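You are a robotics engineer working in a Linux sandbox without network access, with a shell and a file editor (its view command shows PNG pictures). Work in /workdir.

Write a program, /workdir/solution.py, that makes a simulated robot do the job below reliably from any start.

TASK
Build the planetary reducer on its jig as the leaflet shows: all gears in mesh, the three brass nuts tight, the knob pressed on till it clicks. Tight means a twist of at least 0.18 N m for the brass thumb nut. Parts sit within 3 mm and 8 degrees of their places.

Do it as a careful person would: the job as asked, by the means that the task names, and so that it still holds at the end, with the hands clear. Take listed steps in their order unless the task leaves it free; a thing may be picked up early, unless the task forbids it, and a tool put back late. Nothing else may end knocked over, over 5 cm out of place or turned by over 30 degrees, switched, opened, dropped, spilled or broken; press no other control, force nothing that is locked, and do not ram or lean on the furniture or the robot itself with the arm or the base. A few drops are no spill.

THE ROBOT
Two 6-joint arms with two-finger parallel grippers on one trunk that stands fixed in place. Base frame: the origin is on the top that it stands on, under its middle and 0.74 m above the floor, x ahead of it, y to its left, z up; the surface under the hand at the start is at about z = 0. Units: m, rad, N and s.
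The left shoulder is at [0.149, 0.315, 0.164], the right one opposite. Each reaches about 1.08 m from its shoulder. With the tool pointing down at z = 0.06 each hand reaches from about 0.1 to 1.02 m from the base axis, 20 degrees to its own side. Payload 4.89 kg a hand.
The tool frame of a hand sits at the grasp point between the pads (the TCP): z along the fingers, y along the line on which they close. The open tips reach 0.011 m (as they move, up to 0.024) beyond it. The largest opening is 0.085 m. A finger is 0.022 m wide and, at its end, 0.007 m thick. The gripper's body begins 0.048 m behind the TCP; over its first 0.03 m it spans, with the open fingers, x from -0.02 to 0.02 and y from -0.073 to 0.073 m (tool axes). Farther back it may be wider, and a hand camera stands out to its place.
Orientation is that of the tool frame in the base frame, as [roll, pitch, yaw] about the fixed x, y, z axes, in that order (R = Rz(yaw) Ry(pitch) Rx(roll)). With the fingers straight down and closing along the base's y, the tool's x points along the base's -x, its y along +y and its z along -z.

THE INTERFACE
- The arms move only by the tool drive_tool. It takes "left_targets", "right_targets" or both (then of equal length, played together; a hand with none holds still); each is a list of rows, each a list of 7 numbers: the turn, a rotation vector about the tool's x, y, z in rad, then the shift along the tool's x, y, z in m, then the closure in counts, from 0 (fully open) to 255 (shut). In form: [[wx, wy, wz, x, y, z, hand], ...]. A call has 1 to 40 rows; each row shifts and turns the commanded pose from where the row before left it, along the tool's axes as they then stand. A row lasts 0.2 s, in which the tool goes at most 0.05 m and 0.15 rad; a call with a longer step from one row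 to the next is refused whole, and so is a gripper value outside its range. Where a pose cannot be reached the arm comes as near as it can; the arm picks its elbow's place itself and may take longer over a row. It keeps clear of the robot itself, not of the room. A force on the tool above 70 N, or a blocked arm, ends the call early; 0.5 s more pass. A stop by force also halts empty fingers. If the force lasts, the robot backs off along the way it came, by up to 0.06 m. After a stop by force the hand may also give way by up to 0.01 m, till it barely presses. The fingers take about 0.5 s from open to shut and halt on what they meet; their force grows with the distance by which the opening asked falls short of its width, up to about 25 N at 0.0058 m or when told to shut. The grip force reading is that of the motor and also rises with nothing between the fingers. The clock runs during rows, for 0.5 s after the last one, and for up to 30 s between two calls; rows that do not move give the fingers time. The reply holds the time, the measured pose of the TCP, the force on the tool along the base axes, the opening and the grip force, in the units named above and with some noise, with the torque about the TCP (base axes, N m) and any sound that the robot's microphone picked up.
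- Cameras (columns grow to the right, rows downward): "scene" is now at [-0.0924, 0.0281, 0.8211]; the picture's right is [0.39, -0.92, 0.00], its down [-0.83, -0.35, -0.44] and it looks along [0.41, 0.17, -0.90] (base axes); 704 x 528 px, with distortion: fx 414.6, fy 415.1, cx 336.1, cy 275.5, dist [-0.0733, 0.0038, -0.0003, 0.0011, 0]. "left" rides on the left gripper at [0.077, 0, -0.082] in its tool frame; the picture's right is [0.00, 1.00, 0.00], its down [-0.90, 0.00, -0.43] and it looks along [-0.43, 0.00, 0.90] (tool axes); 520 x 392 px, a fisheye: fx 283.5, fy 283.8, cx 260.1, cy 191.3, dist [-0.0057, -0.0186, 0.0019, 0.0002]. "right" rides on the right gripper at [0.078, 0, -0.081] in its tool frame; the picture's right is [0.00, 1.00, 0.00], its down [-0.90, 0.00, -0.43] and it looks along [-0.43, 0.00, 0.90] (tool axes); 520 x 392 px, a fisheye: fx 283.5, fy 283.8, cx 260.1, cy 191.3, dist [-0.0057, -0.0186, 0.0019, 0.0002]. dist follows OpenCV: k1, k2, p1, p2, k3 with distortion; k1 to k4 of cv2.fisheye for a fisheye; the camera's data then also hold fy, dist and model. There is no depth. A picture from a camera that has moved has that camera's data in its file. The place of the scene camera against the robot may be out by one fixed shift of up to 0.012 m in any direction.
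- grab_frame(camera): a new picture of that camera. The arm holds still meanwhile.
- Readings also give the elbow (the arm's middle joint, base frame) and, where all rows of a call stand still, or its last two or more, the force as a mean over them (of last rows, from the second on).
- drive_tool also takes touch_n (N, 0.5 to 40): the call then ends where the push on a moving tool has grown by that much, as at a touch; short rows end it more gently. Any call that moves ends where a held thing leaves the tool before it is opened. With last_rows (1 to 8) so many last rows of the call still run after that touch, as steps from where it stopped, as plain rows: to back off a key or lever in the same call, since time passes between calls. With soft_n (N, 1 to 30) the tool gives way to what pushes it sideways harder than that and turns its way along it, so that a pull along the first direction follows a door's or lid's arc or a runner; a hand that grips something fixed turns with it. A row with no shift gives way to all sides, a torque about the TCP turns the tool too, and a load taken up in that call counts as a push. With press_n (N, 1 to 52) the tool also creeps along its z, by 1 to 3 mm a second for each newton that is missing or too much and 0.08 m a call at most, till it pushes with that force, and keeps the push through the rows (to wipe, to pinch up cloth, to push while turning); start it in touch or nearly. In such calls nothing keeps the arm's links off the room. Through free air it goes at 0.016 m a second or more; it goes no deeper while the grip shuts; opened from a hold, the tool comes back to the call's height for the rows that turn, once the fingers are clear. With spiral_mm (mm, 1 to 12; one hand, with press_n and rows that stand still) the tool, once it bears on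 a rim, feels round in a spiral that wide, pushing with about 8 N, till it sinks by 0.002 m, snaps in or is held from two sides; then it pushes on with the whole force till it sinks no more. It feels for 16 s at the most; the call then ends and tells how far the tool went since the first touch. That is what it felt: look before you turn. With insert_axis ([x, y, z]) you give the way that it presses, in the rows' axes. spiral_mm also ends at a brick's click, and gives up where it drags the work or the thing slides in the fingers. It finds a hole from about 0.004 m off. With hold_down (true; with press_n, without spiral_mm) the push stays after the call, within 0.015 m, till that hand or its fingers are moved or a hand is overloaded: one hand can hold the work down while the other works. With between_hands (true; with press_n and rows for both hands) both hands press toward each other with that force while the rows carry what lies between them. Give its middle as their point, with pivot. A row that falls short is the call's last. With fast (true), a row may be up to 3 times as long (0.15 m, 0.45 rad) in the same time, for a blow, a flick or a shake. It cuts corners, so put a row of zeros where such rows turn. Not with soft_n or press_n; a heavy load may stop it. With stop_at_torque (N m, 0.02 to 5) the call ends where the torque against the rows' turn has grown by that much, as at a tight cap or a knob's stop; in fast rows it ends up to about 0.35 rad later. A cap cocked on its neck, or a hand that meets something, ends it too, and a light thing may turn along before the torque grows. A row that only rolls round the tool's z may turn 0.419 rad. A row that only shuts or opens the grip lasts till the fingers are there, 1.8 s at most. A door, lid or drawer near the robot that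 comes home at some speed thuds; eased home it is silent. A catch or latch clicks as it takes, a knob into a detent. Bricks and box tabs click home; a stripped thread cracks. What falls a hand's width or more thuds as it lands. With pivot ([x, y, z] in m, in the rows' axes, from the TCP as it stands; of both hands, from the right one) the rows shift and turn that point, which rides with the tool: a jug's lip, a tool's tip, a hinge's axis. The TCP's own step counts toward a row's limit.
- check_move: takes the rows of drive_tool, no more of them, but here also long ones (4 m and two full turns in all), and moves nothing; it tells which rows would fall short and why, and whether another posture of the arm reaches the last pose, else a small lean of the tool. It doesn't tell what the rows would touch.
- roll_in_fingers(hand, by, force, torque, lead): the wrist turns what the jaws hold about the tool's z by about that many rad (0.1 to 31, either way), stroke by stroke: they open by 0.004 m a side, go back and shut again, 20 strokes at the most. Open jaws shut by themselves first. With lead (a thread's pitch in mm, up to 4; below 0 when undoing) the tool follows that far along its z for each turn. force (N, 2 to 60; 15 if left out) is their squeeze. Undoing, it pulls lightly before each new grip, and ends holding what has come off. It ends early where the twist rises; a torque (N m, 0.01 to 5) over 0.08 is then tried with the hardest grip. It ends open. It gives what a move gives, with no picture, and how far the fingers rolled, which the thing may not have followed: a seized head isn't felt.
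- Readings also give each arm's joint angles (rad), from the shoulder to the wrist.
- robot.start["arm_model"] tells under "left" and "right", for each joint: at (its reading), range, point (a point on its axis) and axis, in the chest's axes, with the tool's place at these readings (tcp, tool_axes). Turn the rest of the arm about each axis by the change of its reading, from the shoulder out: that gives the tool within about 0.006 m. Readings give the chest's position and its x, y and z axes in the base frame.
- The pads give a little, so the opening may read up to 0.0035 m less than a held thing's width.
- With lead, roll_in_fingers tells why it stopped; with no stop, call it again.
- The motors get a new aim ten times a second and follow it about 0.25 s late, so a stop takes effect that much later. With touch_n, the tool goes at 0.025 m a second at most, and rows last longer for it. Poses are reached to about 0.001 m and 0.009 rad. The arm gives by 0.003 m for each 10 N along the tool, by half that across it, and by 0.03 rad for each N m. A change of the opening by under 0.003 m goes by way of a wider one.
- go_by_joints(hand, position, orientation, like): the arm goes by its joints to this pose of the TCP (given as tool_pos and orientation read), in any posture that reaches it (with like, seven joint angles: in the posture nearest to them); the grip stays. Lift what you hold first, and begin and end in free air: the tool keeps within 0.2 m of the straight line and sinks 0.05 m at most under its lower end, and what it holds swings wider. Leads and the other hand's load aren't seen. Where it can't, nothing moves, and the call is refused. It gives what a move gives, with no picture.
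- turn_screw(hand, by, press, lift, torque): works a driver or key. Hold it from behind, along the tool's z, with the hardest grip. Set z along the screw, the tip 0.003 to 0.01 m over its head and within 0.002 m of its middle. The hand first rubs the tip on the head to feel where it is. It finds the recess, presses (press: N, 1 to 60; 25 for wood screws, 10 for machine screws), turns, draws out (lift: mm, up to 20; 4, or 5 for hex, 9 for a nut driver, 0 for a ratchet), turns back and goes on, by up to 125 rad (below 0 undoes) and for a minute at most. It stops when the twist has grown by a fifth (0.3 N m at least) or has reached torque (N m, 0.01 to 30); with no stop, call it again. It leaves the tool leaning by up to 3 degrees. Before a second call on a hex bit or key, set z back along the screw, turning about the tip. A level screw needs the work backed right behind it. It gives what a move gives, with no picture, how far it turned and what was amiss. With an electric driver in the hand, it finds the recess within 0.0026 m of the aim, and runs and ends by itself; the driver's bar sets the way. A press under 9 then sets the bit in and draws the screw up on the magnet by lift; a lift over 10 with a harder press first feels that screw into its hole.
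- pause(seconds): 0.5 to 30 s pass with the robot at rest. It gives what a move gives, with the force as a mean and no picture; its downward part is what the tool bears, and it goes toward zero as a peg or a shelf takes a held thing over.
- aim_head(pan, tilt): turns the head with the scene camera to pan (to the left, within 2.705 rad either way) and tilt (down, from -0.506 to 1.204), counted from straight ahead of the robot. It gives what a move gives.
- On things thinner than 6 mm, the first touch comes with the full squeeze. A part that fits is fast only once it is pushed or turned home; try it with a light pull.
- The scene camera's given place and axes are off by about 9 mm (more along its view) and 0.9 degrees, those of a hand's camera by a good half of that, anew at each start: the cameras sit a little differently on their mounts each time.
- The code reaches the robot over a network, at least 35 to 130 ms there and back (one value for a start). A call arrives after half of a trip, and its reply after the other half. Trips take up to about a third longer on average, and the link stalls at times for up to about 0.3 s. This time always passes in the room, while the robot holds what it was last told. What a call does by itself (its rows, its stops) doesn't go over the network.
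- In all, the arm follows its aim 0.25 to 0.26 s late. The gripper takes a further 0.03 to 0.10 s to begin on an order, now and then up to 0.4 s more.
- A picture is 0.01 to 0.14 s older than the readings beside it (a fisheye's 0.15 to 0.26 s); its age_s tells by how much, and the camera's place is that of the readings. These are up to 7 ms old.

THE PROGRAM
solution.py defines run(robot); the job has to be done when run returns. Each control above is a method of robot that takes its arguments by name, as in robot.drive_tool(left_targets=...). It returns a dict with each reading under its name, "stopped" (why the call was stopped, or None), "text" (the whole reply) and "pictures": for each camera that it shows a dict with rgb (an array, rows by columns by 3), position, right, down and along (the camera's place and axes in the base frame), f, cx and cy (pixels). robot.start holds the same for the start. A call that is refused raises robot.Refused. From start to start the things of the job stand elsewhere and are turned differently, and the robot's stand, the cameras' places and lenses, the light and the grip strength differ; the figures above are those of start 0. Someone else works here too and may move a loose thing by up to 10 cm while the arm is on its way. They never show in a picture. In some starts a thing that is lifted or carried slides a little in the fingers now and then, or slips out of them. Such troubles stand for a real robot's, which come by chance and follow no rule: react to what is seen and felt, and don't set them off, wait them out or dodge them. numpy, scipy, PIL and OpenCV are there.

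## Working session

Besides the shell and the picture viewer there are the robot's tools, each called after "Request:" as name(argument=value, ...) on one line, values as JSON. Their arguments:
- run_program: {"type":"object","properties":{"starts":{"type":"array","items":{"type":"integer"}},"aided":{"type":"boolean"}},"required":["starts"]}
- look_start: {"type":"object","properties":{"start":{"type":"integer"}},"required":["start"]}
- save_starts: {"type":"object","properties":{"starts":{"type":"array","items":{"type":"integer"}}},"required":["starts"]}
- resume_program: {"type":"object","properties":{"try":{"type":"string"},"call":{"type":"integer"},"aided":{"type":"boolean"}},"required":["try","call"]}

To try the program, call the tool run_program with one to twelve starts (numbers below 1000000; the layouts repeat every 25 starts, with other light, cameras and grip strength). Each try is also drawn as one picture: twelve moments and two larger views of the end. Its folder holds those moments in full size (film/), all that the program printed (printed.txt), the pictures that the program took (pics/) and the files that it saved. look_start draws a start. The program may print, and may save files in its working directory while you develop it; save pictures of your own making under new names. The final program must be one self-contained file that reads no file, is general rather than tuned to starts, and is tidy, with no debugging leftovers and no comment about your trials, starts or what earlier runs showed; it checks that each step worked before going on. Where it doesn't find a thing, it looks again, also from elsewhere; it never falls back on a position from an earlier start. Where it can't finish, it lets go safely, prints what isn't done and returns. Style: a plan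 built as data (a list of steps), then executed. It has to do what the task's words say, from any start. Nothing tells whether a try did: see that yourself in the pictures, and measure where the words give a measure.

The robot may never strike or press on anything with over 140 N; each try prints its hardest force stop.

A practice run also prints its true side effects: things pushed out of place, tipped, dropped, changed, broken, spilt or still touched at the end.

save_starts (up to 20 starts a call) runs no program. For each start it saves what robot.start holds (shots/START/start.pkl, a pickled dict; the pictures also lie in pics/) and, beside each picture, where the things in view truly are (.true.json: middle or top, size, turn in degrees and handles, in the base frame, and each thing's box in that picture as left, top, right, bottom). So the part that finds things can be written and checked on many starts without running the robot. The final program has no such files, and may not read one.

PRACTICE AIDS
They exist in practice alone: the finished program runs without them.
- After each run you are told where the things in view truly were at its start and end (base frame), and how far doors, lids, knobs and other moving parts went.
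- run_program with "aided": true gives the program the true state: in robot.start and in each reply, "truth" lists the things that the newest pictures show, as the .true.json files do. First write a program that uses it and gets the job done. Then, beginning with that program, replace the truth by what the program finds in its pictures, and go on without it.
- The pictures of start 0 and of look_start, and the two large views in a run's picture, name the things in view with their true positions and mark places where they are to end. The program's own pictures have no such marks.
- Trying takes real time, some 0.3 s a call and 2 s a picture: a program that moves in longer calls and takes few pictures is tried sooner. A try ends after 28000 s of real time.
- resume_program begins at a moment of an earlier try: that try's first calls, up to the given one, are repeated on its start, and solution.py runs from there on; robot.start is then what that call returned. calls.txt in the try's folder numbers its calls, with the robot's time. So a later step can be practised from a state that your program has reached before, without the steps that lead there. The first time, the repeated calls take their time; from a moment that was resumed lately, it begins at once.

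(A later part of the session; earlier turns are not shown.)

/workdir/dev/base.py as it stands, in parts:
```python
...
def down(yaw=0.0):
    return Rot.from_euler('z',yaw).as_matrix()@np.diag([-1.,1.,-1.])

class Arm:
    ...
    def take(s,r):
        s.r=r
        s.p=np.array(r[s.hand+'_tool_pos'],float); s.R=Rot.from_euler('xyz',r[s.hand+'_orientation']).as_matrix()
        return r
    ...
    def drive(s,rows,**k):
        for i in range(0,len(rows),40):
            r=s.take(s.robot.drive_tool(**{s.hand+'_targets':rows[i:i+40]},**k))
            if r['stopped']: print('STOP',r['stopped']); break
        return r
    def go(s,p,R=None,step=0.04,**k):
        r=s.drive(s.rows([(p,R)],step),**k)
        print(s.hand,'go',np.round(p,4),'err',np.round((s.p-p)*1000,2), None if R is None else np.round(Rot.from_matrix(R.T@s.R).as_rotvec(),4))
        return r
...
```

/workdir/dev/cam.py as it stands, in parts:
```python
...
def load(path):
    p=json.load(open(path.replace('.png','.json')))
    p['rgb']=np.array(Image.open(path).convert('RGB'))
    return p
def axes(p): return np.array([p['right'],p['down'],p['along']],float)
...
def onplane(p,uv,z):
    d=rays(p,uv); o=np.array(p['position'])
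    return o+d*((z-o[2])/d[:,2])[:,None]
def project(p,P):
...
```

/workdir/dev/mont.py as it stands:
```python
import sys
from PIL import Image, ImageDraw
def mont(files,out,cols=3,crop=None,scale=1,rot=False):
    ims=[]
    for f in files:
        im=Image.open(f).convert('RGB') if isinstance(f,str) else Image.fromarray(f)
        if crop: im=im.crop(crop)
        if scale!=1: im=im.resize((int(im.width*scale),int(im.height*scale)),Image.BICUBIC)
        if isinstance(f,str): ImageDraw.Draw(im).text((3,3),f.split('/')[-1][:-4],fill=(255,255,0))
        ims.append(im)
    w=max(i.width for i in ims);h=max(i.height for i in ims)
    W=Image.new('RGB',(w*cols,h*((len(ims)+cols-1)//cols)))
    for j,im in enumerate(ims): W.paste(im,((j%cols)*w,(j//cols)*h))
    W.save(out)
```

```bash
cd /workdir; head -62 runs/003_start0/printed.txt; ls runs/003_start0/pics | grep png | tr '\n' ' '
```

```text
right go [0.35 0.   0.12] err [ 1.6  0.3 -0.4] [-0.0016  0.     -0.0004]
go 1.8 [0.3516, 0.0003, 0.1196] [3.14, 0.0, 3.142] [0.5, 0.5, 0.3] [0.0, -0.03, -0.01] 0.0855 0.0
pause 2.8 [0.3514, 0.0004, 0.1193] [3.141, 0.0, 3.142] [0.2, 0.0, 1.6] [0.02, -0.02, 0.01] 0.0855 0.0
pause 3.9 [0.3515, 0.0004, 0.1194] [3.141, 0.0, 3.142] [-0.4, 0.2, -0.7] [0.01, 0.01, -0.01] 0.0855 0.0
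pause 4.9 [0.3515, 0.0004, 0.1194] [3.141, 0.0, 3.142] [0.5, -0.5, 0.6] [-0.01, 0.01, -0.02] 0.0855 0.1
[0.0005, 0, 0] 5.7 [0.3514, 0.0004, 0.1193] [3.141, 0.0, 3.142] [-0.5, 0.3, -0.1] [-0.01, 0.01, 0.01] 0.0855 0.1
  still 6.8 [0.3514, 0.0004, 0.1193] [3.141, 0.0, 3.142] [-0.4, 0.1, -0.2] [0.01, -0.02, 0.01] 0.0855 0.0
[0.0005, 0, 0] 7.6 [0.3506, 0.0001, 0.1201] [3.141, 0.0, 3.142] [0.6, -0.2, -0.1] [0.04, 0.0, -0.03] 0.0855 0.0
  still 8.8 [0.3509, 0.0001, 0.1199] [3.141, 0.0, 3.142] [-0.5, -0.4, -0.5] [-0.02, 0.01, -0.02] 0.0855 0.0
[-0.0005, 0, 0] 9.5 [0.3508, -0.0001, 0.1206] [3.141, 0.0, 3.142] [0.3, -0.5, -0.1] [0.0, 0.01, 0.0] 0.0855 0.0
  still 10.7 [0.3508, -0.0001, 0.1206] [3.141, 0.0, 3.142] [0.4, 0.6, 0.8] [-0.01, 0.01, -0.01] 0.0855 0.1
[-0.0005, 0, 0] 11.4 [0.3508, -0.0001, 0.1206] [3.141, 0.0, 3.142] [-0.6, 0.3, -0.7] [0.0, 0.0, -0.03] 0.0855 0.0
  still 12.6 [0.3508, -0.0001, 0.1206] [3.141, 0.0, 3.142] [-0.4, 0.5, -0.2] [0.02, 0.0, -0.02] 0.0855 0.1
[0, 0.0002, 0] 13.3 [0.3508, -0.0001, 0.1206] [3.141, 0.0, 3.142] [-0.2, 0.1, -0.1] [-0.01, 0.01, 0.01] 0.0855 0.1
  still 14.5 [0.3508, -0.0001, 0.1206] [3.141, 0.0, 3.142] [-0.8, -0.6, 0.2] [-0.04, 0.02, -0.02] 0.0855 0.2
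[0, 0.0002, 0] 15.2 [0.3495, 0.0006, 0.1215] [3.141, 0.0, 3.142] [0.6, 0.4, 0.1] [0.02, -0.01, 0.0] 0.0855 0.0
  still 16.4 [0.3495, 0.0006, 0.1215] [3.141, 0.0, 3.142] [-0.3, 0.8, 0.4] [0.02, -0.06, -0.01] 0.0855 0.0
[0, -0.0002, 0] 17.2 [0.3504, 0.0007, 0.1214] [3.141, 0.0, 3.142] [0.7, 0.7, -0.6] [0.0, 0.02, 0.0] 0.0855 0.1
  still 18.3 [0.3504, 0.0008, 0.1215] [3.141, 0.0, 3.142] [-0.7, 0.2, -0.5] [-0.01, 0.0, -0.02] 0.0855 0.0
[0, -0.0002, 0] 19.1 [0.35, 0.0006, 0.1214] [3.141, 0.0, 3.142] [0.1, -0.6, -0.8] [-0.01, 0.03, 0.05] 0.0855 0.1
  still 20.2 [0.3501, 0.0005, 0.1214] [3.141, 0.0, 3.142] [-0.4, -1.2, -0.6] [-0.01, -0.03, 0.04] 0.0855 0.0
[0, 0, 0.001] 21.0 [0.35, 0.0006, 0.1205] [3.141, 0.0, 3.142] [-0.1, 0.2, -0.1] [0.01, -0.02, -0.01] 0.0855 0.0
  still 22.1 [0.35, 0.0005, 0.1205] [3.141, 0.0, 3.142] [-0.2, 0.1, 0.2] [0.01, 0.03, 0.03] 0.0855 0.0
[0, 0, -0.001] 22.9 [0.3496, 0.0003, 0.1212] [3.141, 0.0, 3.142] [0.4, 0.3, -0.5] [-0.01, -0.02, 0.0] 0.0855 0.1
  still 24.1 [0.3497, 0.0004, 0.1212] [3.141, 0.0, 3.142] [0.2, 0.1, 0.0] [-0.03, 0.0, -0.01] 0.0855 0.0
[0.005, 0, 0] 24.8 [0.3455, 0.0005, 0.1213] [3.141, 0.002, 3.142] [-0.4, -0.9, -0.2] [0.02, 0.01, 0.0] 0.0855 0.2
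  still 26.0 [0.3454, 0.0005, 0.1212] [3.141, 0.0, 3.142] [-0.3, 0.3, 0.0] [-0.01, -0.01, 0.0] 0.0855 0.1
[-0.005, 0, 0] 26.7 [0.35, 0.0008, 0.1208] [3.141, 0.0, 3.142] [0.9, -0.7, 0.1] [-0.01, -0.01, -0.03] 0.0855 0.1
  still 27.9 [0.3501, 0.0008, 0.1209] [3.141, 0.0, 3.142] [-0.1, 0.6, 1.0] [-0.02, -0.02, 0.01] 0.0855 0.0
[0, 0.005, 0] 28.6 [0.3509, 0.0059, 0.121] [3.141, 0.0, 3.142] [-0.3, -0.2, 0.3] [0.01, -0.02, -0.03] 0.0855 0.1
  still 29.8 [0.3508, 0.0059, 0.121] [3.141, 0.0, 3.142] [-0.2, -0.1, 0.1] [0.0, 0.0, 0.01] 0.0855 0.0
[0, -0.005, 0] 30.5 [0.3499, -0.0002, 0.1207] [3.14, 0.0, 3.142] [0.9, 0.2, -0.3] [0.03, 0.03, -0.02] 0.0855 0.1
  still 31.7 [0.35, -0.0002, 0.1208] [3.141, 0.0, 3.142] [-0.1, 0.2, 0.6] [-0.03, -0.02, 0.01] 0.0855 0.1
[0, 0, 0.01] 32.4 [0.35, -0.0002, 0.1207] [3.141, 0.0, 3.133] [0.3, 0.6, -0.7] [0.02, 0.02, 0.03] 0.0855 0.0
[0, 0, -0.01] 33.2 [0.3498, 0.0008, 0.1208] [-3.142, 0.0, 3.142] [0.2, -0.3, -0.2] [0.0, 0.01, -0.02] 0.0855 0.1
[0.005, 0, 0] 34.0 [0.3498, 0.0008, 0.1208] [-3.135, 0.004, 3.142] [-0.8, -0.2, -0.3] [0.0, -0.04, -0.04] 0.0855 0.1
[-0.005, 0, 0] 34.7 [0.3499, 0.0008, 0.1196] [3.141, 0.0, -3.141] [0.5, -0.1, 0.9] [0.02, -0.02, 0.0] 0.0855 0.0
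[0, 0.005, 0] 35.5 [0.3492, 0.0003, 0.12] [3.141, 0.0, -3.141] [0.2, 0.6, -0.3] [-0.05, 0.0, -0.03] 0.0855 0.0
[0, -0.005, 0] 36.2 [0.3495, 0.0004, 0.1198] [3.141, 0.0, -3.141] [0.4, 0.4, 0.7] [-0.01, -0.01, -0.02] 0.0855 0.0
grip 50 37.2 [0.3495, 0.0004, 0.1198] [3.141, 0.0, -3.141] [0.3, 0.6, -0.3] [0.01, 0.0, -0.01] 0.068 0.1
grip 100 38.1 [0.3495, 0.0004, 0.1198] [3.141, 0.0, -3.141] [-0.7, -0.1, 0.4] [0.01, 0.04, 0.02] 0.052 0.1
grip 150 39.1 [0.3495, 0.0004, 0.1197] [3.141, 0.0, -3.141] [0.3, 0.0, -0.3] [0.01, -0.01, -0.02] 0.0351 0.0
grip 200 40.1 [0.3495, 0.0004, 0.1197] [3.141, 0.0, -3.141] [0.1, -0.2, 0.7] [0.01, -0.03, -0.02] 0.018 0.1
grip 230 41.0 [0.3495, 0.0004, 0.1196] [3.141, 0.0, -3.141] [-0.8, -0.2, 0.5] [0.0, 0.02, 0.0] 0.0081 0.1
grip 255 42.0 [0.3495, 0.0004, 0.1196] [3.141, 0.0, -3.141] [0.0, -0.2, -0.4] [0.02, -0.01, -0.01] 0.0 19.3
grip 200 43.0 [0.3495, 0.0004, 0.1196] [3.141, 0.0, -3.141] [0.7, 0.4, -0.2] [0.05, 0.01, 0.0] 0.0181 0.0
grip 100 44.0 [0.3495, 0.0004, 0.1196] [3.141, 0.0, -3.141] [-0.4, -1.4, -0.3] [0.02, 0.01, 0.02] 0.0521 0.0
grip 0 44.9 [0.3495, 0.0004, 0.1196] [3.141, 0.0, -3.141] [0.0, -0.5, 0.5] [-0.01, 0.01, 0.02] 0.0846 0.0
right go [0.3005 0.05   0.1448] err [-1.1  -0.2   1.45] [ 0.0016 -0.003  -0.0004]
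right go [0.365  0.05   0.1435] err [ 0.64  0.2  -0.23] [-0.0001  0.     -0.0033]
right go [0.3094 0.0288 0.1448] err [ 0.45 -0.74 -1.05] [0.0006 0.002  0.0024]
right go [0.3544 0.0751 0.1435] err [-0.16  1.02 -0.23] [ 0.0043 -0.004  -0.0014]
right go [0.3309 0.0205 0.1448] err [-0.76 -0.61  1.15] [-0.0056 -0.      0.0044]
right go [0.329  0.0849 0.1435] err [-0.18  0.25 -0.73] [ 0.009  -0.     -0.0051]
right go [0.3094 0.0712 0.1448] err [ 0.85 -0.76  1.35] [0.0056 0.002  0.0026]
right go [0.3544 0.0249 0.1435] err [0.24 1.68 1.47] [-0.0027 -0.      0.0023]
right go [0.3309 0.0795 0.1448] err [-0.36 -0.69 -0.75] [ 0.0036 -0.005  -0.0064]
right go [0.329  0.0151 0.1435] err [-1.58 -0.45  0.37] [-0.0041  0.004  -0.0031]
right go [0.35 0.   0.2 ] err [ 1.5 -0.3 -0.2] [-0.0036  0.005  -0.0056]
right go [0.2863 0.19   0.1206] err [ 2.8   0.   -1.57] [0.0016 0.     0.0066]
right go [0.3253 0.19   0.0935] err [-0.72 -0.1   0.58] [-0.0002 -0.004  -0.0005]
right go [0.2887 0.1866 0.1206] err [-0.76  0.15  0.53] [-0.0036  0.     -0.0066]
000_left.png 000_right.png 000_scene.png 049_right.png 053_right.png 060_right.png 063_right.png 067_right.png 070_right.png 074_right.png 077_right.png 081_right.png 084_right.png 088_right.png 091_right.png 096_right.png 100_right.png 103_right.png 107_right.png 111_right.png 114_right.png 119_left.png 123_left.png 126_left.png 130_left.png 133_left.png 136_left.png 140_left.png 143_left.png 147_left.png 150_left.png 155_left.png 158_left.png 161_left.png 165_left.png 169_left.png 173_left.png 176_left.png 179_left.png 184_left.png 187_left.png 191_left.png 194_left.png 
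```

```bash
cd /workdir/dev; cat > ba0.py <<'E'
from cam import *
import glob,sys,pickle
from scipy.optimize import least_squares
from scipy.spatial.transform import Rotation as Rot
PL=np.array([[0.333,-0.105],[0.103,0.082],[0.147,0.211],[0.199,0.33],[0.402,0.246],[0.395,0.049]])
def corr(p,c):
    q=dict(p); A=axes(p); U,_,V=np.linalg.svd(A); A=U@V
    q['position']=np.array(p['position'])+A.T@c[:3]
    B=Rot.from_rotvec(c[3:6]).as_matrix().T@A
    q['right'],q['down'],q['along']=B
    return q
def blobs(p):
    im=p['rgb'].astype(float)+1
    m=((im[...,0]>1.9*im[...,1])&(im[...,0]>2.2*im[...,2])&(im[...,0]>25)).astype(np.uint8)
    m=cv2.morphologyEx(m,cv2.MORPH_CLOSE,np.ones((3,3)))
    cs,_=cv2.findContours(m,cv2.RETR_EXTERNAL,cv2.CHAIN_APPROX_NONE)
    out=[]
    for c in cs:
        h=cv2.convexHull(c); M=cv2.moments(h)
        if M['m00']>150 and h[...,0].min()>15 and h[...,0].max()<505 and h[...,1].min()>5 and h[...,1].max()<225: out.append([M['m10']/M['m00'],M['m01']/M['m00']])
    return out
if __name__=='__main__':
  res={}
  for hand in ('right','left'):
    fs=sorted(glob.glob(f'../runs/003_start0/pics/*_{hand}.png'))
    obs=[]
    for f in fs:
        p=load(f)
        for uv in blobs(p):
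            P=onplane(p,uv,0.006)[0,:2]; d=np.linalg.norm(PL-P,axis=1)
            if d.min()<0.02: obs.append((p,uv,d.argmin(),f))
    def r(x):
        pts=x[6:].reshape(-1,2)
        return np.r_[np.concatenate([project(corr(p,x[:6]),[*pts[i],0.006])-uv for p,uv,i,f in obs]),(pts-PL).ravel()*10]
    s=least_squares(r,np.r_[np.zeros(6),PL.ravel()],loss='soft_l1',f_scale=0.5,x_scale=0.001)
    print(hand,len(obs),np.round(s.x[:6]*1000,2),np.round((s.x[6:].reshape(-1,2)-PL)*1000,2).tolist(),np.median(np.abs(s.fun)))
    print(np.round(s.fun[:2*len(obs)],1))
    res[hand]=s.x[:6]
  pickle.dump(res,open('cal0.pkl','wb'))
E
python3 ba0.py; for n in 049 060 063; do cat ../runs/003_start0/pics/${n}_right.json; echo; done
```

```text
right 37 [-0.95  9.58 -3.28  2.78  1.09 -0.13] [[-1.45, 0.55], [0.4, -0.14], [0.42, -0.04], [0.06, 0.57], [-0.68, -1.32], [-0.54, -0.68]] 0.2427226132782394
[ 0.   0.9  0.3  0.9  0.  -0.1  0.2 -0.1  0.6  0.4 -1.7 -0.5 -0.   0.1
 -0.1  0.3 -0.   0.3  0.9  0.8 -0.7  0.8 -0.1 -0.1 -0.8 -1.4  0.9 -1.3
  0.3  0.2  0.  -0.1 -0.2 -0.7 -0.1 -0.1 -0.3 -0.5 -1.  -0.8 -0.   0.5
  0.3  0.3 -0.2  0.4 -0.3 -0.2 -0.5 -0.4  0.8  0.1 -0.1  0.1  0.1 -0.2
 -0.3  0.6 -0.1  0.3  3.1 -2.3 -0.2 -0.2  1.7  0.1  0.1  0.5  0.5  0.1
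  0.1 -0.1 -1.1 -1.1]
left 25 [-7.71 -2.45  1.77  0.57  6.59  1.76] [[0.0, 0.0], [0.0, 0.0], [1.18, 0.98], [-0.18, 0.89], [0.24, -0.32], [0.05, 0.81]] 0.21772591002294917
[ 0.3  0.2  0.3  0.4 -0.5 -0.1  0.5  0.2 -0.1  0.2  0.8 -1.1 -0.6 -0.5
 -0.4 -0.2  0.7 -0.1  1.8  2.4 -0.1 -0.2 -0.2  0.6 -0.4  1.1 -0.3 -0.1
  0.4  0.2  0.1  0.2  0.  -0.1  0.2 -0.4 -5.3 -1.7 -0.1  0.1  0.5  0.3
 -0.1 -0.4 -1.   0.  -0.1  0.5  0.3 -0.6]
{"position": [0.2709, 0.0001, 0.1995], "right": [0.0008, 1.0, -0.0003], "down": [0.9035, -0.0005, 0.4285], "along": [0.4285, -0.0006, -0.9035], "f": 283.5, "cx": 260.1, "cy": 191.3, "fy": 283.8, "dist": [-0.0057, -0.0186, 0.0019, 0.0002], "model": "fisheye", "age_s": 0.225}
{"position": [0.2215, 0.049, 0.2258], "right": [0.0007, 1.0, -0.0004], "down": [0.9036, -0.0005, 0.4283], "along": [0.4283, -0.0007, -0.9036], "f": 283.5, "cx": 260.1, "cy": 191.3, "fy": 283.8, "dist": [-0.0057, -0.0186, 0.0019, 0.0002], "model": "fisheye", "age_s": 0.217}
{"position": [0.3289, 0.0491, 0.2489], "right": [-0.0012, 1.0, 0.0012], "down": [1.0, 0.0013, 0.0045], "along": [0.0045, 0.0012, -1.0], "f": 283.5, "cx": 260.1, "cy": 191.3, "fy": 283.8, "dist": [-0.0057, -0.0186, 0.0019, 0.0002], "model": "fisheye", "age_s": 0.239}
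```

```bash
cd /workdir/dev; cat >> cam.py <<'E'
def rect(p,c,half,res=0.0002,interp=cv2.INTER_CUBIC):
    n=int(round(half/res)); g=np.arange(-n,n+1)*res
    X,Y=np.meshgrid(c[0]-g,c[1]-g,indexing='ij')
    uv=project(p,np.stack([X,Y,np.full_like(X,c[2])],-1)).astype(np.float32)
    return cv2.remap(p['rgb'],uv[...,0],uv[...,1],interp)
def gam(im,g=0.6): return (255*(im/255.)**g).astype(np.uint8)
def grid(im,res,step=0.01):
    im=im.copy(); n=im.shape[0]//2; k=int(round(step/res))
    for i in range(-(n//k),n//k+1):
        im[n+i*k,n-3:n+4]=(0,255,255); im[n-3:n+4,n+i*k]=(0,255,255)
    return im
E
python3 - <<'E'
from cam import *
from ba0 import corr
from mont import mont
import pickle
cal=pickle.load(open('cal0.pkl','rb'))
d='../runs/003_start0/pics/'
def L(n): return corr(load(d+n+'.png'),cal[n.split('_')[1]])
ims=[grid(gam(rect(L('155_left'),[0.434,0.38,0.017],0.06,0.00024)),0.00024),
grid(gam(rect(L('169_left'),[0.516,0.564,0.019],0.06,0.00024)),0.00024),
grid(gam(rect(L('184_left'),[0.298,0.29,0.03],0.04,0.00016),0.5),0.00016),
gam(rect(L('165_left'),[0.434,0.38,0.017],0.06,0.00024)),
gam(rect(L('179_left'),[0.516,0.564,0.019],0.06,0.00024)),
gam(rect(L('194_left'),[0.298,0.29,0.03],0.04,0.00016),0.5)]
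mont(ims,'../v/a.png')
E
```

```text
(no output)
```

View /workdir/v/a.png

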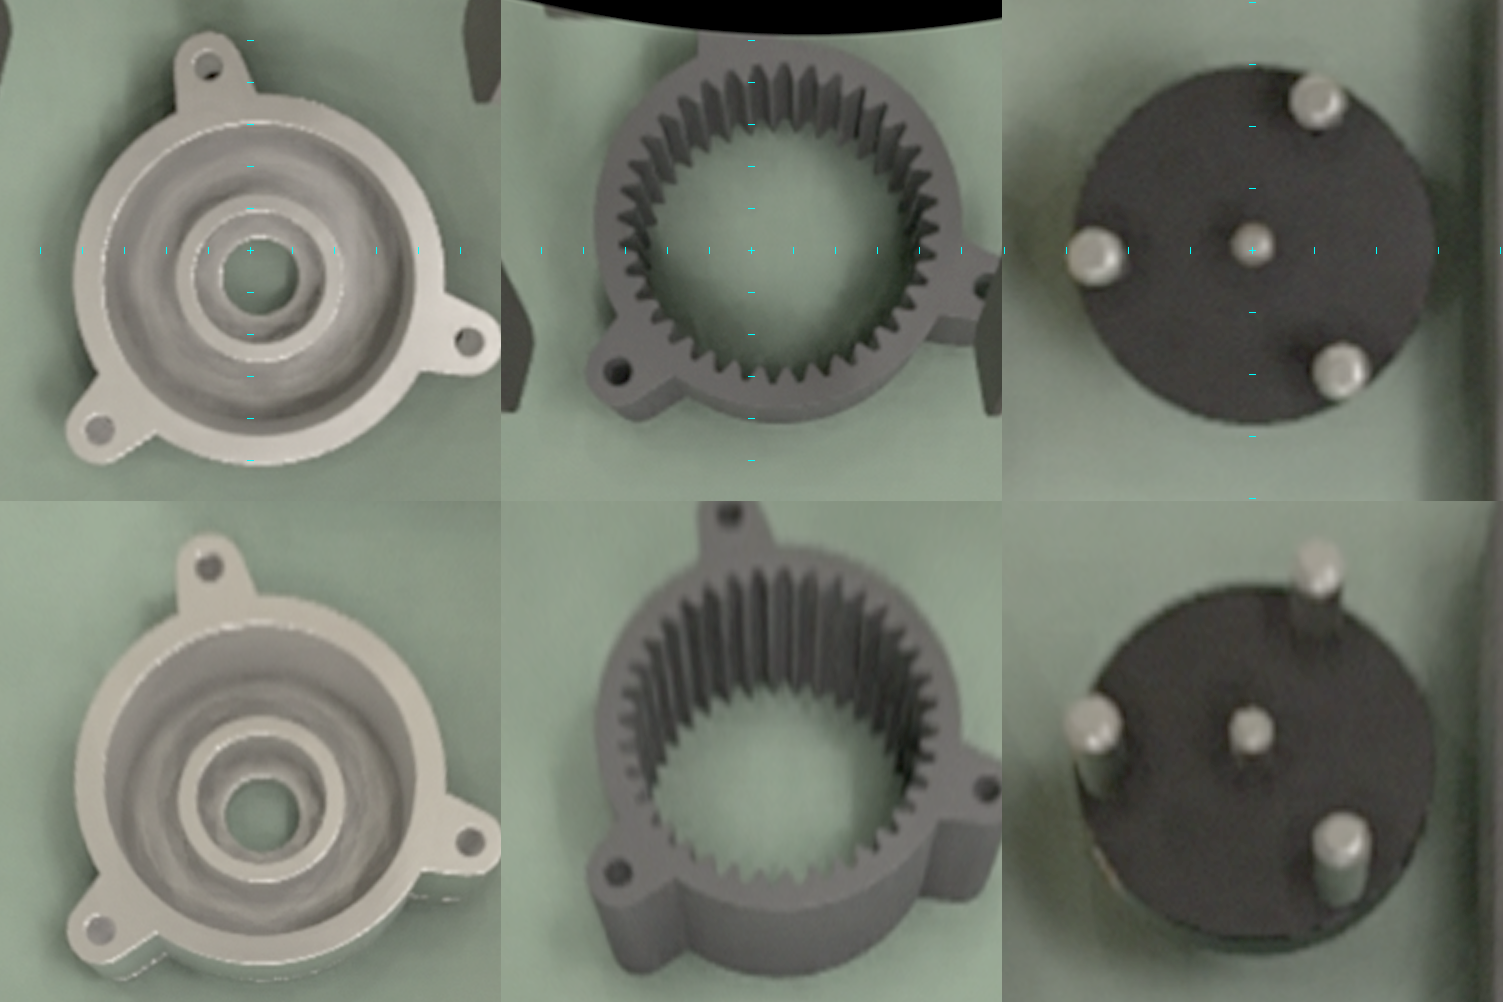

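```bash
cd /workdir; cat > dev/e3.py <<'E'
def run(robot):
    A=Arm(robot,'right')
    def show(t,r,h='right'): print(t,np.round((np.array(r[h+'_tool_pos'])-[0.35,0,0.12])*1000,1).tolist(),r[h+'_orientation'],r[h+'_joint angles'])
    r=A.go([0.35,0.0,0.12],down()); show('go',r)
    for i in range(14): show('x+.2',A.drive([[0,0,0,0.0002,0,0,0]]))
    for i in range(14): show('x-.2',A.drive([[0,0,0,-0.0002,0,0,0]]))
    for i in range(6):
        A.drive([[0,0,0,0,0,-0.01,0]])
        show('updown',A.drive([[0,0,0,0,0,0.01,0]]))
    for i in range(5): show('z+1',A.drive([[0,0,0,0,0,0.001,0]]))
    for i in range(5): show('z+1 touch',A.drive([[0,0,0,0,0,0.001,0]],touch_n=5))
    for i in range(5): show('z+1 soft',A.drive([[0,0,0,0,0,0.001,0]],soft_n=3))
    for i in range(5): show('y+.5 x4',A.drive([[0,0,0,0,0.000125,0,0]]*4))
    for i in range(4):
        show('joints',A.take(robot.go_by_joints(hand='right',position=[0.35+0.0003*i,0,0.12],orientation=[np.pi,0,np.pi])))
    print(robot.check_move(right_targets=[[0,0,0,0.2,0.45,0.1,0]]))
E
cat dev/base.py dev/e3.py > solution.py
```

```text
(no output)
```

Request:
run_program(starts=[0])

```text
start 0: the program ran to its end; ended at 53 s after 66 calls; force stops 0; side effects: none; picture: runs/004_start0/film.png
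truly, at the start (base frame, m): bearing housing middle [0.434, 0.38, 0.009], turned -76.0 degrees; ball bearing middle [0.188, 0.396, 0.007], turned 28.0 degrees; output carrier middle [0.298, 0.29, 0.019], turned -25.0 degrees; middle carrier middle [0.163, -0.136, 0.015], turned -59.0 degrees; sun gear middle [0.282, 0.078, 0.017], turned -20.0 degrees; reducer cover middle [0.518, -0.158, 0.004], turned 139.0 degrees; ring gear middle [0.446, 0.564, 0.01], turned 44.0 degrees; planet gear middle [0.333, -0.105, 0.006], turned 145.0 degrees; planet gear middle [0.103, 0.082, 0.006], turned -35.0 degrees; planet gear middle [0.147, 0.211, 0.006], turned 115.0 degrees; ring gear middle [0.206, 0.562, 0.01], turned -107.0 degrees; planet gear middle [0.199, 0.33, 0.006], turned 167.0 degrees; planet gear middle [0.402, 0.246, 0.006], turned 135.0 degrees; planet gear middle [0.395, 0.049, 0.006], turned -8.0 degrees; input knob middle [0.134, 0.142, 0.009], turned 52.0 degrees; brass thumb nut middle [0.431, 0.115, 0.008], turned 163.0 degrees
truly, at the end (base frame, m): bearing housing middle [0.434, 0.38, 0.009], turned -76.0 degrees; ball bearing middle [0.188, 0.396, 0.007], turned 28.0 degrees; output carrier middle [0.298, 0.29, 0.019], turned -25.0 degrees; middle carrier middle [0.163, -0.136, 0.015], turned -59.0 degrees; sun gear middle [0.282, 0.078, 0.017], turned -20.0 degrees; reducer cover middle [0.518, -0.158, 0.004], turned 139.0 degrees; ring gear middle [0.446, 0.564, 0.01], turned 44.0 degrees; planet gear middle [0.333, -0.105, 0.006], turned 145.0 degrees; planet gear middle [0.103, 0.082, 0.006], turned -35.0 degrees; planet gear middle [0.147, 0.211, 0.006], turned 115.0 degrees; ring gear middle [0.206, 0.562, 0.01], turned -107.0 degrees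; planet gear middle [0.199, 0.33, 0.006], turned 167.0 degrees; planet gear middle [0.402, 0.246, 0.006], turned 135.0 degrees; planet gear middle [0.395, 0.049, 0.006], turned -8.0 degrees; input knob middle [0.134, 0.142, 0.009], turned 52.0 degrees; brass thumb nut middle [0.431, 0.115, 0.008], turned 163.0 degrees
 [3.141, 0.0, 3.142] [0.702, 0.162, 0.0, 2.012, 2.176, 1.571, 0.702]
z+1 [-0.3, 0.0, -2.6] [3.141, 0.0, 3.142] [0.702, 0.166, 0.0, 2.012, 2.178, 1.571, 0.702]
z+1 [-0.6, -0.1, -3.1] [3.141, 0.0, 3.142] [0.702, 0.166, 0.0, 2.014, 2.182, 1.571, 0.702]
z+1 [-0.5, 0.2, -4.6] [3.141, 0.0, 3.142] [0.702, 0.169, 0.0, 2.016, 2.185, 1.571, 0.702]
z+1 touch [-1.5, -0.4, -5.8] [3.141, 0.0, 3.142] [0.702, 0.169, 0.0, 2.019, 2.189, 1.571, 0.702]
z+1 touch [-1.5, -0.4, -7.1] [3.141, 0.0, 3.142] [0.702, 0.171, 0.0, 2.021, 2.192, 1.571, 0.702]
z+1 touch [-0.5, 0.2, -7.9] [3.141, 0.0, 3.142] [0.702, 0.175, 0.0, 2.019, 2.194, 1.571, 0.702]
z+1 touch [-0.5, 0.2, -7.9] [3.141, 0.0, 3.142] [0.702, 0.175, 0.0, 2.019, 2.194, 1.571, 0.702]
z+1 touch [-0.5, 0.2, -9.3] [3.141, 0.0, 3.142] [0.702, 0.176, 0.0, 2.021, 2.197, 1.571, 0.702]
z+1 soft [-0.6, 0.0, -10.6] [3.141, 0.0, 3.142] [0.702, 0.178, 0.0, 2.023, 2.201, 1.571, 0.702]
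z+1 soft [-0.6, 0.2, -11.4] [3.141, 0.0, 3.142] [0.702, 0.18, 0.0, 2.023, 2.203, 1.571, 0.702]
z+1 soft [-0.5, 0.2, -12.6] [3.141, 0.0, 3.142] [0.702, 0.182, 0.0, 2.025, 2.206, 1.571, 0.702]
z+1 soft [-0.7, 0.1, -13.5] [3.141, 0.0, 3.142] [0.702, 0.183, 0.0, 2.026, 2.21, 1.571, 0.702]
z+1 soft [-0.7, 0.1, -14.6] [3.141, 0.0, 3.142] [0.702, 0.185, 0.0, 2.028, 2.213, 1.571, 0.702]
y+.5 x4 [-0.7, 0.1, -14.5] [3.141, 0.0, 3.142] [0.702, 0.183, 0.0, 2.028, 2.213, 1.571, 0.702]
y+.5 x4 [0.3, 0.5, -14.5] [3.141, 0.0, 3.142] [0.702, 0.187, 0.0, 2.026, 2.211, 1.571, 0.702]
y+.5 x4 [-0.7, -0.1, -14.6] [3.141, 0.0, 3.142] [0.702, 0.185, 0.0, 2.028, 2.213, 1.571, 0.702]
y+.5 x4 [-1.5, 2.0, -14.7] [3.141, 0.0, 3.142] [0.705, 0.187, 0.0, 2.025, 2.211, 1.571, 0.705]
y+.5 x4 [-0.7, 1.8, -14.6] [3.141, 0.0, 3.142] [0.703, 0.188, 0.0, 2.025, 2.213, 1.571, 0.703]
joints [0.1, 0.1, -0.4] [3.14, 0.0, 3.142] [0.702, 0.162, 0.0, 2.009, 2.173, 1.571, 0.702]
joints [0.3, 0.1, -0.2] [3.141, 0.0, 3.142] [0.7, 0.162, 0.0, 2.009, 2.171, 1.571, 0.702]
joints [0.3, 0.1, -0.2] [3.141, 0.0, 3.142] [0.702, 0.162, 0.0, 2.009, 2.173, 1.571, 0.702]
joints [0.9, 0.6, -0.1] [3.141, 0.0, 3.142] [0.7, 0.166, 0.0, 2.005, 2.171, 1.571, 0.7]
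{'stopped': None, 'text': 'right hand would fall short: row 1 (row 1: the arm would meet the other arm; short by 0.263 m and 0.0 rad; no clear posture reaches the last pose from here)', 'right hand would fall short': 'row 1 (row 1: the arm would meet the other arm; short by 0.263 m and 0.0 rad; no clear posture reaches the last pose from here)', 'pictures': {}}
```

```bash
cd /workdir; head -55 runs/004_start0/printed.txt
```

```text
right go [0.35 0.   0.12] err [ 2.1  0.9 -0.9] [-0.0016  0.     -0.0004]
go [2.1, 0.9, -0.9] [3.14, 0.0, 3.142] [0.698, 0.168, 0.0, 2.005, 2.175, 1.571, 0.7]
x+.2 [1.8, 0.7, -0.7] [3.141, 0.0, 3.142] [0.7, 0.168, 0.0, 2.005, 2.175, 1.571, 0.7]
x+.2 [0.6, 0.3, 0.1] [3.141, 0.0, 3.142] [0.7, 0.164, 0.0, 2.007, 2.171, 1.571, 0.7]
x+.2 [0.7, 0.4, 0.1] [3.141, 0.0, 3.142] [0.7, 0.164, 0.0, 2.007, 2.171, 1.571, 0.7]
x+.2 [-0.1, -0.2, 0.1] [3.141, 0.0, 3.142] [0.7, 0.162, 0.0, 2.009, 2.173, 1.571, 0.702]
x+.2 [-0.1, -0.2, 0.1] [3.141, 0.0, 3.142] [0.7, 0.162, 0.0, 2.009, 2.171, 1.571, 0.702]
x+.2 [-0.1, -0.2, 0.1] [3.141, 0.0, 3.142] [0.7, 0.162, 0.0, 2.009, 2.171, 1.571, 0.702]
x+.2 [-1.5, -0.1, 0.5] [3.141, 0.0, 3.142] [0.703, 0.159, 0.0, 2.011, 2.171, 1.571, 0.703]
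x+.2 [-1.4, -0.1, 0.3] [3.141, 0.0, 3.142] [0.703, 0.159, 0.0, 2.011, 2.171, 1.571, 0.703]
x+.2 [-1.3, -0.1, 0.3] [3.141, 0.0, 3.142] [0.703, 0.159, 0.0, 2.011, 2.171, 1.571, 0.703]
x+.2 [-2.6, -0.6, 0.4] [3.141, 0.0, 3.142] [0.703, 0.157, 0.0, 2.014, 2.171, 1.571, 0.703]
x+.2 [-3.1, 0.2, 1.2] [3.141, 0.0, 3.142] [0.705, 0.157, 0.0, 2.011, 2.169, 1.571, 0.705]
x+.2 [-3.1, 0.2, 1.2] [3.141, 0.0, 3.142] [0.705, 0.157, 0.0, 2.011, 2.169, 1.571, 0.705]
x+.2 [-3.1, 0.2, 1.2] [3.141, 0.0, 3.142] [0.705, 0.157, 0.0, 2.011, 2.169, 1.571, 0.705]
x+.2 [-3.1, 0.2, 1.2] [3.141, 0.0, 3.142] [0.705, 0.157, 0.0, 2.011, 2.169, 1.571, 0.705]
x-.2 [-3.1, 0.2, 1.2] [3.141, 0.0, 3.142] [0.705, 0.157, 0.0, 2.011, 2.169, 1.571, 0.705]
x-.2 [-3.1, 0.4, 0.1] [3.141, 0.0, 3.142] [0.705, 0.159, 0.0, 2.012, 2.171, 1.571, 0.705]
x-.2 [-3.1, 0.4, 0.2] [3.141, 0.0, 3.142] [0.705, 0.159, 0.0, 2.012, 2.171, 1.571, 0.705]
x-.2 [-1.9, -0.4, 0.9] [3.141, 0.0, 3.142] [0.703, 0.159, 0.0, 2.011, 2.169, 1.571, 0.703]
x-.2 [-2.2, -0.3, 0.6] [3.141, 0.0, 3.142] [0.703, 0.159, 0.0, 2.011, 2.171, 1.571, 0.703]
x-.2 [-1.9, -1.0, 0.7] [3.141, 0.0, 3.142] [0.702, 0.157, 0.0, 2.012, 2.171, 1.571, 0.702]
x-.2 [-1.9, -1.0, 0.7] [3.141, 0.0, 3.142] [0.702, 0.157, 0.0, 2.012, 2.171, 1.571, 0.702]
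x-.2 [-1.0, -0.6, 0.6] [3.141, 0.0, 3.142] [0.702, 0.159, 0.0, 2.011, 2.171, 1.571, 0.702]
x-.2 [-1.0, -0.6, 0.6] [3.141, 0.0, 3.142] [0.702, 0.159, 0.0, 2.011, 2.171, 1.571, 0.702]
x-.2 [-0.4, -0.2, 0.5] [3.141, 0.0, 3.142] [0.7, 0.161, 0.0, 2.009, 2.169, 1.571, 0.702]
x-.2 [-0.5, -0.2, 0.6] [3.141, 0.0, 3.142] [0.702, 0.161, 0.0, 2.009, 2.169, 1.571, 0.702]
x-.2 [-0.5, -0.2, 0.5] [3.141, 0.0, 3.142] [0.702, 0.161, 0.0, 2.009, 2.169, 1.571, 0.702]
x-.2 [-0.5, -0.2, 0.5] [3.141, 0.0, 3.142] [0.702, 0.161, 0.0, 2.009, 2.169, 1.571, 0.702]
x-.2 [0.4, 0.0, 0.6] [3.141, 0.0, 3.142] [0.7, 0.162, 0.0, 2.007, 2.169, 1.571, 0.7]
updown [-1.0, 0.4, 0.1] [3.141, 0.0, 3.142] [0.702, 0.162, 0.0, 2.009, 2.171, 1.571, 0.702]
updown [-0.5, 0.3, -0.2] [3.141, 0.0, 3.142] [0.702, 0.162, 0.0, 2.009, 2.171, 1.571, 0.702]
updown [-0.6, 0.6, -0.9] [3.141, 0.0, 3.142] [0.702, 0.164, 0.0, 2.009, 2.173, 1.571, 0.702]
updown [-1.2, 0.1, 1.3] [3.141, 0.0, 3.142] [0.702, 0.159, 0.0, 2.007, 2.168, 1.571, 0.702]
updown [-0.9, 1.2, 1.5] [3.141, 0.0, 3.142] [0.705, 0.162, 0.0, 2.004, 2.166, 1.571, 0.705]
updown [-1.3, -0.2, 0.9] [3.141, 0.0, 3.142] [0.702, 0.159, 0.0, 2.011, 2.169, 1.571, 0.702]
z+1 [-1.1, -0.4, -0.8] [3.141, 0.0, 3.142] [0.702, 0.161, 0.0, 2.012, 2.175, 1.571, 0.702]
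z+1 [-1.2, -0.4, -1.6] [3.141, 0.0, 3.142] [0.702, 0.162, 0.0, 2.012, 2.176, 1.571, 0.702]
z+1 [-0.3, 0.0, -2.6] [3.141, 0.0, 3.142] [0.702, 0.166, 0.0, 2.012, 2.178, 1.571, 0.702]
z+1 [-0.6, -0.1, -3.1] [3.141, 0.0, 3.142] [0.702, 0.166, 0.0, 2.014, 2.182, 1.571, 0.702]
z+1 [-0.5, 0.2, -4.6] [3.141, 0.0, 3.142] [0.702, 0.169, 0.0, 2.016, 2.185, 1.571, 0.702]
z+1 touch [-1.5, -0.4, -5.8] [3.141, 0.0, 3.142] [0.702, 0.169, 0.0, 2.019, 2.189, 1.571, 0.702]
z+1 touch [-1.5, -0.4, -7.1] [3.141, 0.0, 3.142] [0.702, 0.171, 0.0, 2.021, 2.192, 1.571, 0.702]
z+1 touch [-0.5, 0.2, -7.9] [3.141, 0.0, 3.142] [0.702, 0.175, 0.0, 2.019, 2.194, 1.571, 0.702]
z+1 touch [-0.5, 0.2, -7.9] [3.141, 0.0, 3.142] [0.702, 0.175, 0.0, 2.019, 2.194, 1.571, 0.702]
z+1 touch [-0.5, 0.2, -9.3] [3.141, 0.0, 3.142] [0.702, 0.176, 0.0, 2.021, 2.197, 1.571, 0.702]
z+1 soft [-0.6, 0.0, -10.6] [3.141, 0.0, 3.142] [0.702, 0.178, 0.0, 2.023, 2.201, 1.571, 0.702]
z+1 soft [-0.6, 0.2, -11.4] [3.141, 0.0, 3.142] [0.702, 0.18, 0.0, 2.023, 2.203, 1.571, 0.702]
z+1 soft [-0.5, 0.2, -12.6] [3.141, 0.0, 3.142] [0.702, 0.182, 0.0, 2.025, 2.206, 1.571, 0.702]
z+1 soft [-0.7, 0.1, -13.5] [3.141, 0.0, 3.142] [0.702, 0.183, 0.0, 2.026, 2.21, 1.571, 0.702]
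z+1 soft [-0.7, 0.1, -14.6] [3.141, 0.0, 3.142] [0.702, 0.185, 0.0, 2.028, 2.213, 1.571, 0.702]
y+.5 x4 [-0.7, 0.1, -14.5] [3.141, 0.0, 3.142] [0.702, 0.183, 0.0, 2.028, 2.213, 1.571, 0.702]
y+.5 x4 [0.3, 0.5, -14.5] [3.141, 0.0, 3.142] [0.702, 0.187, 0.0, 2.026, 2.211, 1.571, 0.702]
y+.5 x4 [-0.7, -0.1, -14.6] [3.141, 0.0, 3.142] [0.702, 0.185, 0.0, 2.028, 2.213, 1.571, 0.702]
y+.5 x4 [-1.5, 2.0, -14.7] [3.141, 0.0, 3.142] [0.705, 0.187, 0.0, 2.025, 2.211, 1.571, 0.705]
```

```bash
cd /workdir; cat > dev/e3.py <<'E'
def run(robot):
    A=Arm(robot,'right'); log=[]
    c=np.zeros(6)
    def note(t,r,h='right'): log.append((t,c.copy(),(np.array(r[h+'_tool_pos'])-[0.35,0,0.12])*1000,Rot.from_matrix(down().T@Rot.from_euler('xyz',r[h+'_orientation']).as_matrix()).as_rotvec()*1000,r[h+'_joint angles'],r['time']))
    def step(t,rows,**k):
        for w in rows: c[:]+=np.array([-w[3],w[4],-w[5],*w[:3]])*1000
        note(t,A.drive([list(w)+[0] for w in rows],**k))
    def sync(z=0.12):
        c[:]=0; c[2]=(z-0.12)*1000; note('sync',A.take(robot.go_by_joints(hand='right',position=[0.35,0,z],orientation=[np.pi,0,np.pi])))
    sync()
    for i in range(50): step('x',[[0,0,0,0.0001,0,0]])
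    for i in range(50): step('x',[[0,0,0,-0.0001,0,0]])
    for i in range(30): step('z',[[0,0,0,0,0,0.0003]])
    sync()
    for i in range(25): step('ud',[[0,0,0,0,0,-0.005],[0,0,0,0,0,0.005]])
    for i in range(15): step('rz',[[0,0,0.002,0,0,0]])
    for i in range(15): step('rx',[[0.002,0,0,0,0,0]])
    for i in range(10): sync(0.13); sync()
    for i in range(10): step('slow',[[0,0,0,0,0,0.0005*(-1)**i]]*20)
    for i in range(10): step('press',[[0,0,0,0,0,0]]*1,press_n=2); step('up',[[0,0,0,0,0,-0.004]])
    pickle.dump(log,open('log.pkl','wb'))
E
cat dev/base.py dev/e3.py > solution.py
```

```text
(no output)
```

Request:
run_program(starts=[1])

```text
start 1: the program ran to its end; ended at 225 s after 237 calls; force stops 0; side effects: none; picture: runs/005_start1/film.png
truly, at the start (base frame, m): bearing housing middle [0.424, 0.307, 0.009], turned -81.0 degrees; ball bearing middle [0.389, 0.161, 0.007], turned -144.0 degrees; output carrier middle [0.206, 0.241, 0.019], turned -43.0 degrees; middle carrier middle [0.438, 0.084, 0.015], turned -178.0 degrees; sun gear middle [0.292, -0.086, 0.017], turned 36.0 degrees; reducer cover middle [0.509, -0.142, 0.004], turned 160.0 degrees; ring gear middle [0.444, 0.536, 0.01], turned 179.0 degrees; planet gear middle [0.307, 0.017, 0.006], turned -82.0 degrees; planet gear middle [0.278, 0.093, 0.006], turned -170.0 degrees; planet gear middle [0.101, -0.119, 0.006], turned -68.0 degrees; ring gear middle [0.253, 0.564, 0.01], turned -22.0 degrees; planet gear middle [0.127, 0.08, 0.006], turned 169.0 degrees; planet gear middle [0.328, 0.095, 0.006], turned 41.0 degrees; planet gear middle [0.199, 0.014, 0.006], turned 127.0 degrees; input knob middle [0.191, 0.103, 0.009], turned -40.0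 degrees; brass thumb nut middle [0.331, 0.275, 0.008], turned -139.0 degrees
truly, at the end (base frame, m): bearing housing middle [0.424, 0.307, 0.009], turned -81.0 degrees; ball bearing middle [0.389, 0.161, 0.007], turned -144.0 degrees; output carrier middle [0.206, 0.241, 0.019], turned -43.0 degrees; middle carrier middle [0.438, 0.084, 0.015], turned -178.0 degrees; sun gear middle [0.292, -0.086, 0.017], turned 36.0 degrees; reducer cover middle [0.509, -0.142, 0.004], turned 160.0 degrees; ring gear middle [0.444, 0.536, 0.01], turned 179.0 degrees; planet gear middle [0.307, 0.017, 0.006], turned -82.0 degrees; planet gear middle [0.278, 0.093, 0.006], turned -170.0 degrees; planet gear middle [0.101, -0.119, 0.006], turned -68.0 degrees; ring gear middle [0.253, 0.564, 0.01], turned -22.0 degrees; planet gear middle [0.127, 0.08, 0.006], turned 169.0 degrees; planet gear middle [0.328, 0.095, 0.006], turned 41.0 degrees; planet gear middle [0.199, 0.014, 0.006], turned 127.0 degrees; input knob middle [0.191, 0.103, 0.009], turned -40.0 degrees; brass thumb nut middle [0.331, 0.275, 0.008], turned -139.0 degrees
```

```bash
cd /workdir; python3 -c "import matplotlib" ; cat > dev/plot.py <<'E'
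import numpy as np, cv2
def plot(series,out,W=1400,H=180):
    ims=[]
    for name,ys in series:
        im=np.full((H,W,3),255,np.uint8); a=min(np.min(y) for y in ys); b=max(np.max(y) for y in ys); b+=1e-9
        f=lambda v:(H-10-(np.asarray(v)-a)/(b-a)*(H-25))
        if a<0<b: cv2.line(im,(0,int(f(0))),(W,int(f(0))),(200,200,200))
        for y,c in zip(ys,[(0,0,255),(0,160,0),(255,0,0),(0,0,0),(200,0,200)]):
            pts=np.c_[np.linspace(5,W-5,len(y)),f(y)].astype(np.int32); cv2.polylines(im,[pts],False,c,1,cv2.LINE_AA)
        cv2.putText(im,f'{name} [{a:.2f},{b:.2f}]',(5,12),0,0.45,(0,0,0)); im[-1]=0; ims.append(im)
    cv2.imwrite(out,np.vstack(ims))
E
cd dev; python3 - <<'E'
import pickle,numpy as np,glob
from plot import plot
log=pickle.load(open(glob.glob('../runs/005*/log.pkl')[0],'rb'))
c=np.array([l[1] for l in log]);p=np.array([l[2] for l in log]);w=np.array([l[3] for l in log]);t=[l[0] for l in log]
n=len(t)-20
plot([('x',[c[:n,0],p[:n,0]]),('err x',[(p-c[:,:3])[:n,0]]),('err y',[(p-c[:,:3])[:n,1]]),('err z',[(p-c[:,:3])[:n,2]]),('rot',[w[:n,0],w[:n,1],w[:n,2]])],'../v/a.png')
for k in dict.fromkeys(t):
    m=np.array([x==k for x in t]); e=(p-c[:,:3])[m]; print(k,np.where(m)[0][[0,-1]],e.mean(0).round(2),e.std(0).round(2))
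print(p[-20:].round(1).tolist())
E
```

```text
sync [  0 206] [-0.21  0.17  0.04] [0.29 0.26 0.24]
x [  1 100] [-0.04 -0.08 -0.01] [0.54 0.45 0.5 ]
z [101 130] [0.2  0.06 0.14] [0.53 0.5  0.53]
ud [132 156] [0.02 0.17 0.35] [0.4  0.51 0.63]
rz [157 171] [ 0.02 -0.09 -0.11] [0.48 0.09 0.42]
rx [172 186] [-0.09  0.49  0.3 ] [0.49 0.34 0.4 ]
slow [207 216] [-0.13  0.24 -0.18] [0.65 0.44 0.62]
press [217 235] [-0.3   0.58 -5.54] [0.59 0.45 2.94]
up [218 236] [-0.23  0.7  -6.01] [0.6  0.36 2.61]
[[0.2, 0.2, -0.1], [-0.9, 0.9, 3.0], [-0.9, 0.9, 2.0], [0.0, 0.7, 5.1], [0.0, 0.7, 5.0], [0.1, 1.0, 8.2], [0.1, 1.0, 8.0], [-1.2, 0.9, 10.6], [-1.2, 1.0, 10.4], [-0.2, 0.3, 14.2], [-0.6, -0.3, 13.0], [-0.2, 0.7, 16.8], [-0.2, 0.7, 15.8], [0.7, 0.7, 20.4], [0.9, 0.7, 19.5], [-0.6, -0.2, 23.5], [-0.6, -0.1, 23.5], [-0.7, 1.0, 27.5], [-0.7, 1.0, 27.5], [0.7, 1.0, 30.6]]Traceback (most recent call last):
  File "<string>", line 1, in <module>
    import matplotlib
ModuleNotFoundError: No module named 'matplotlib'
```

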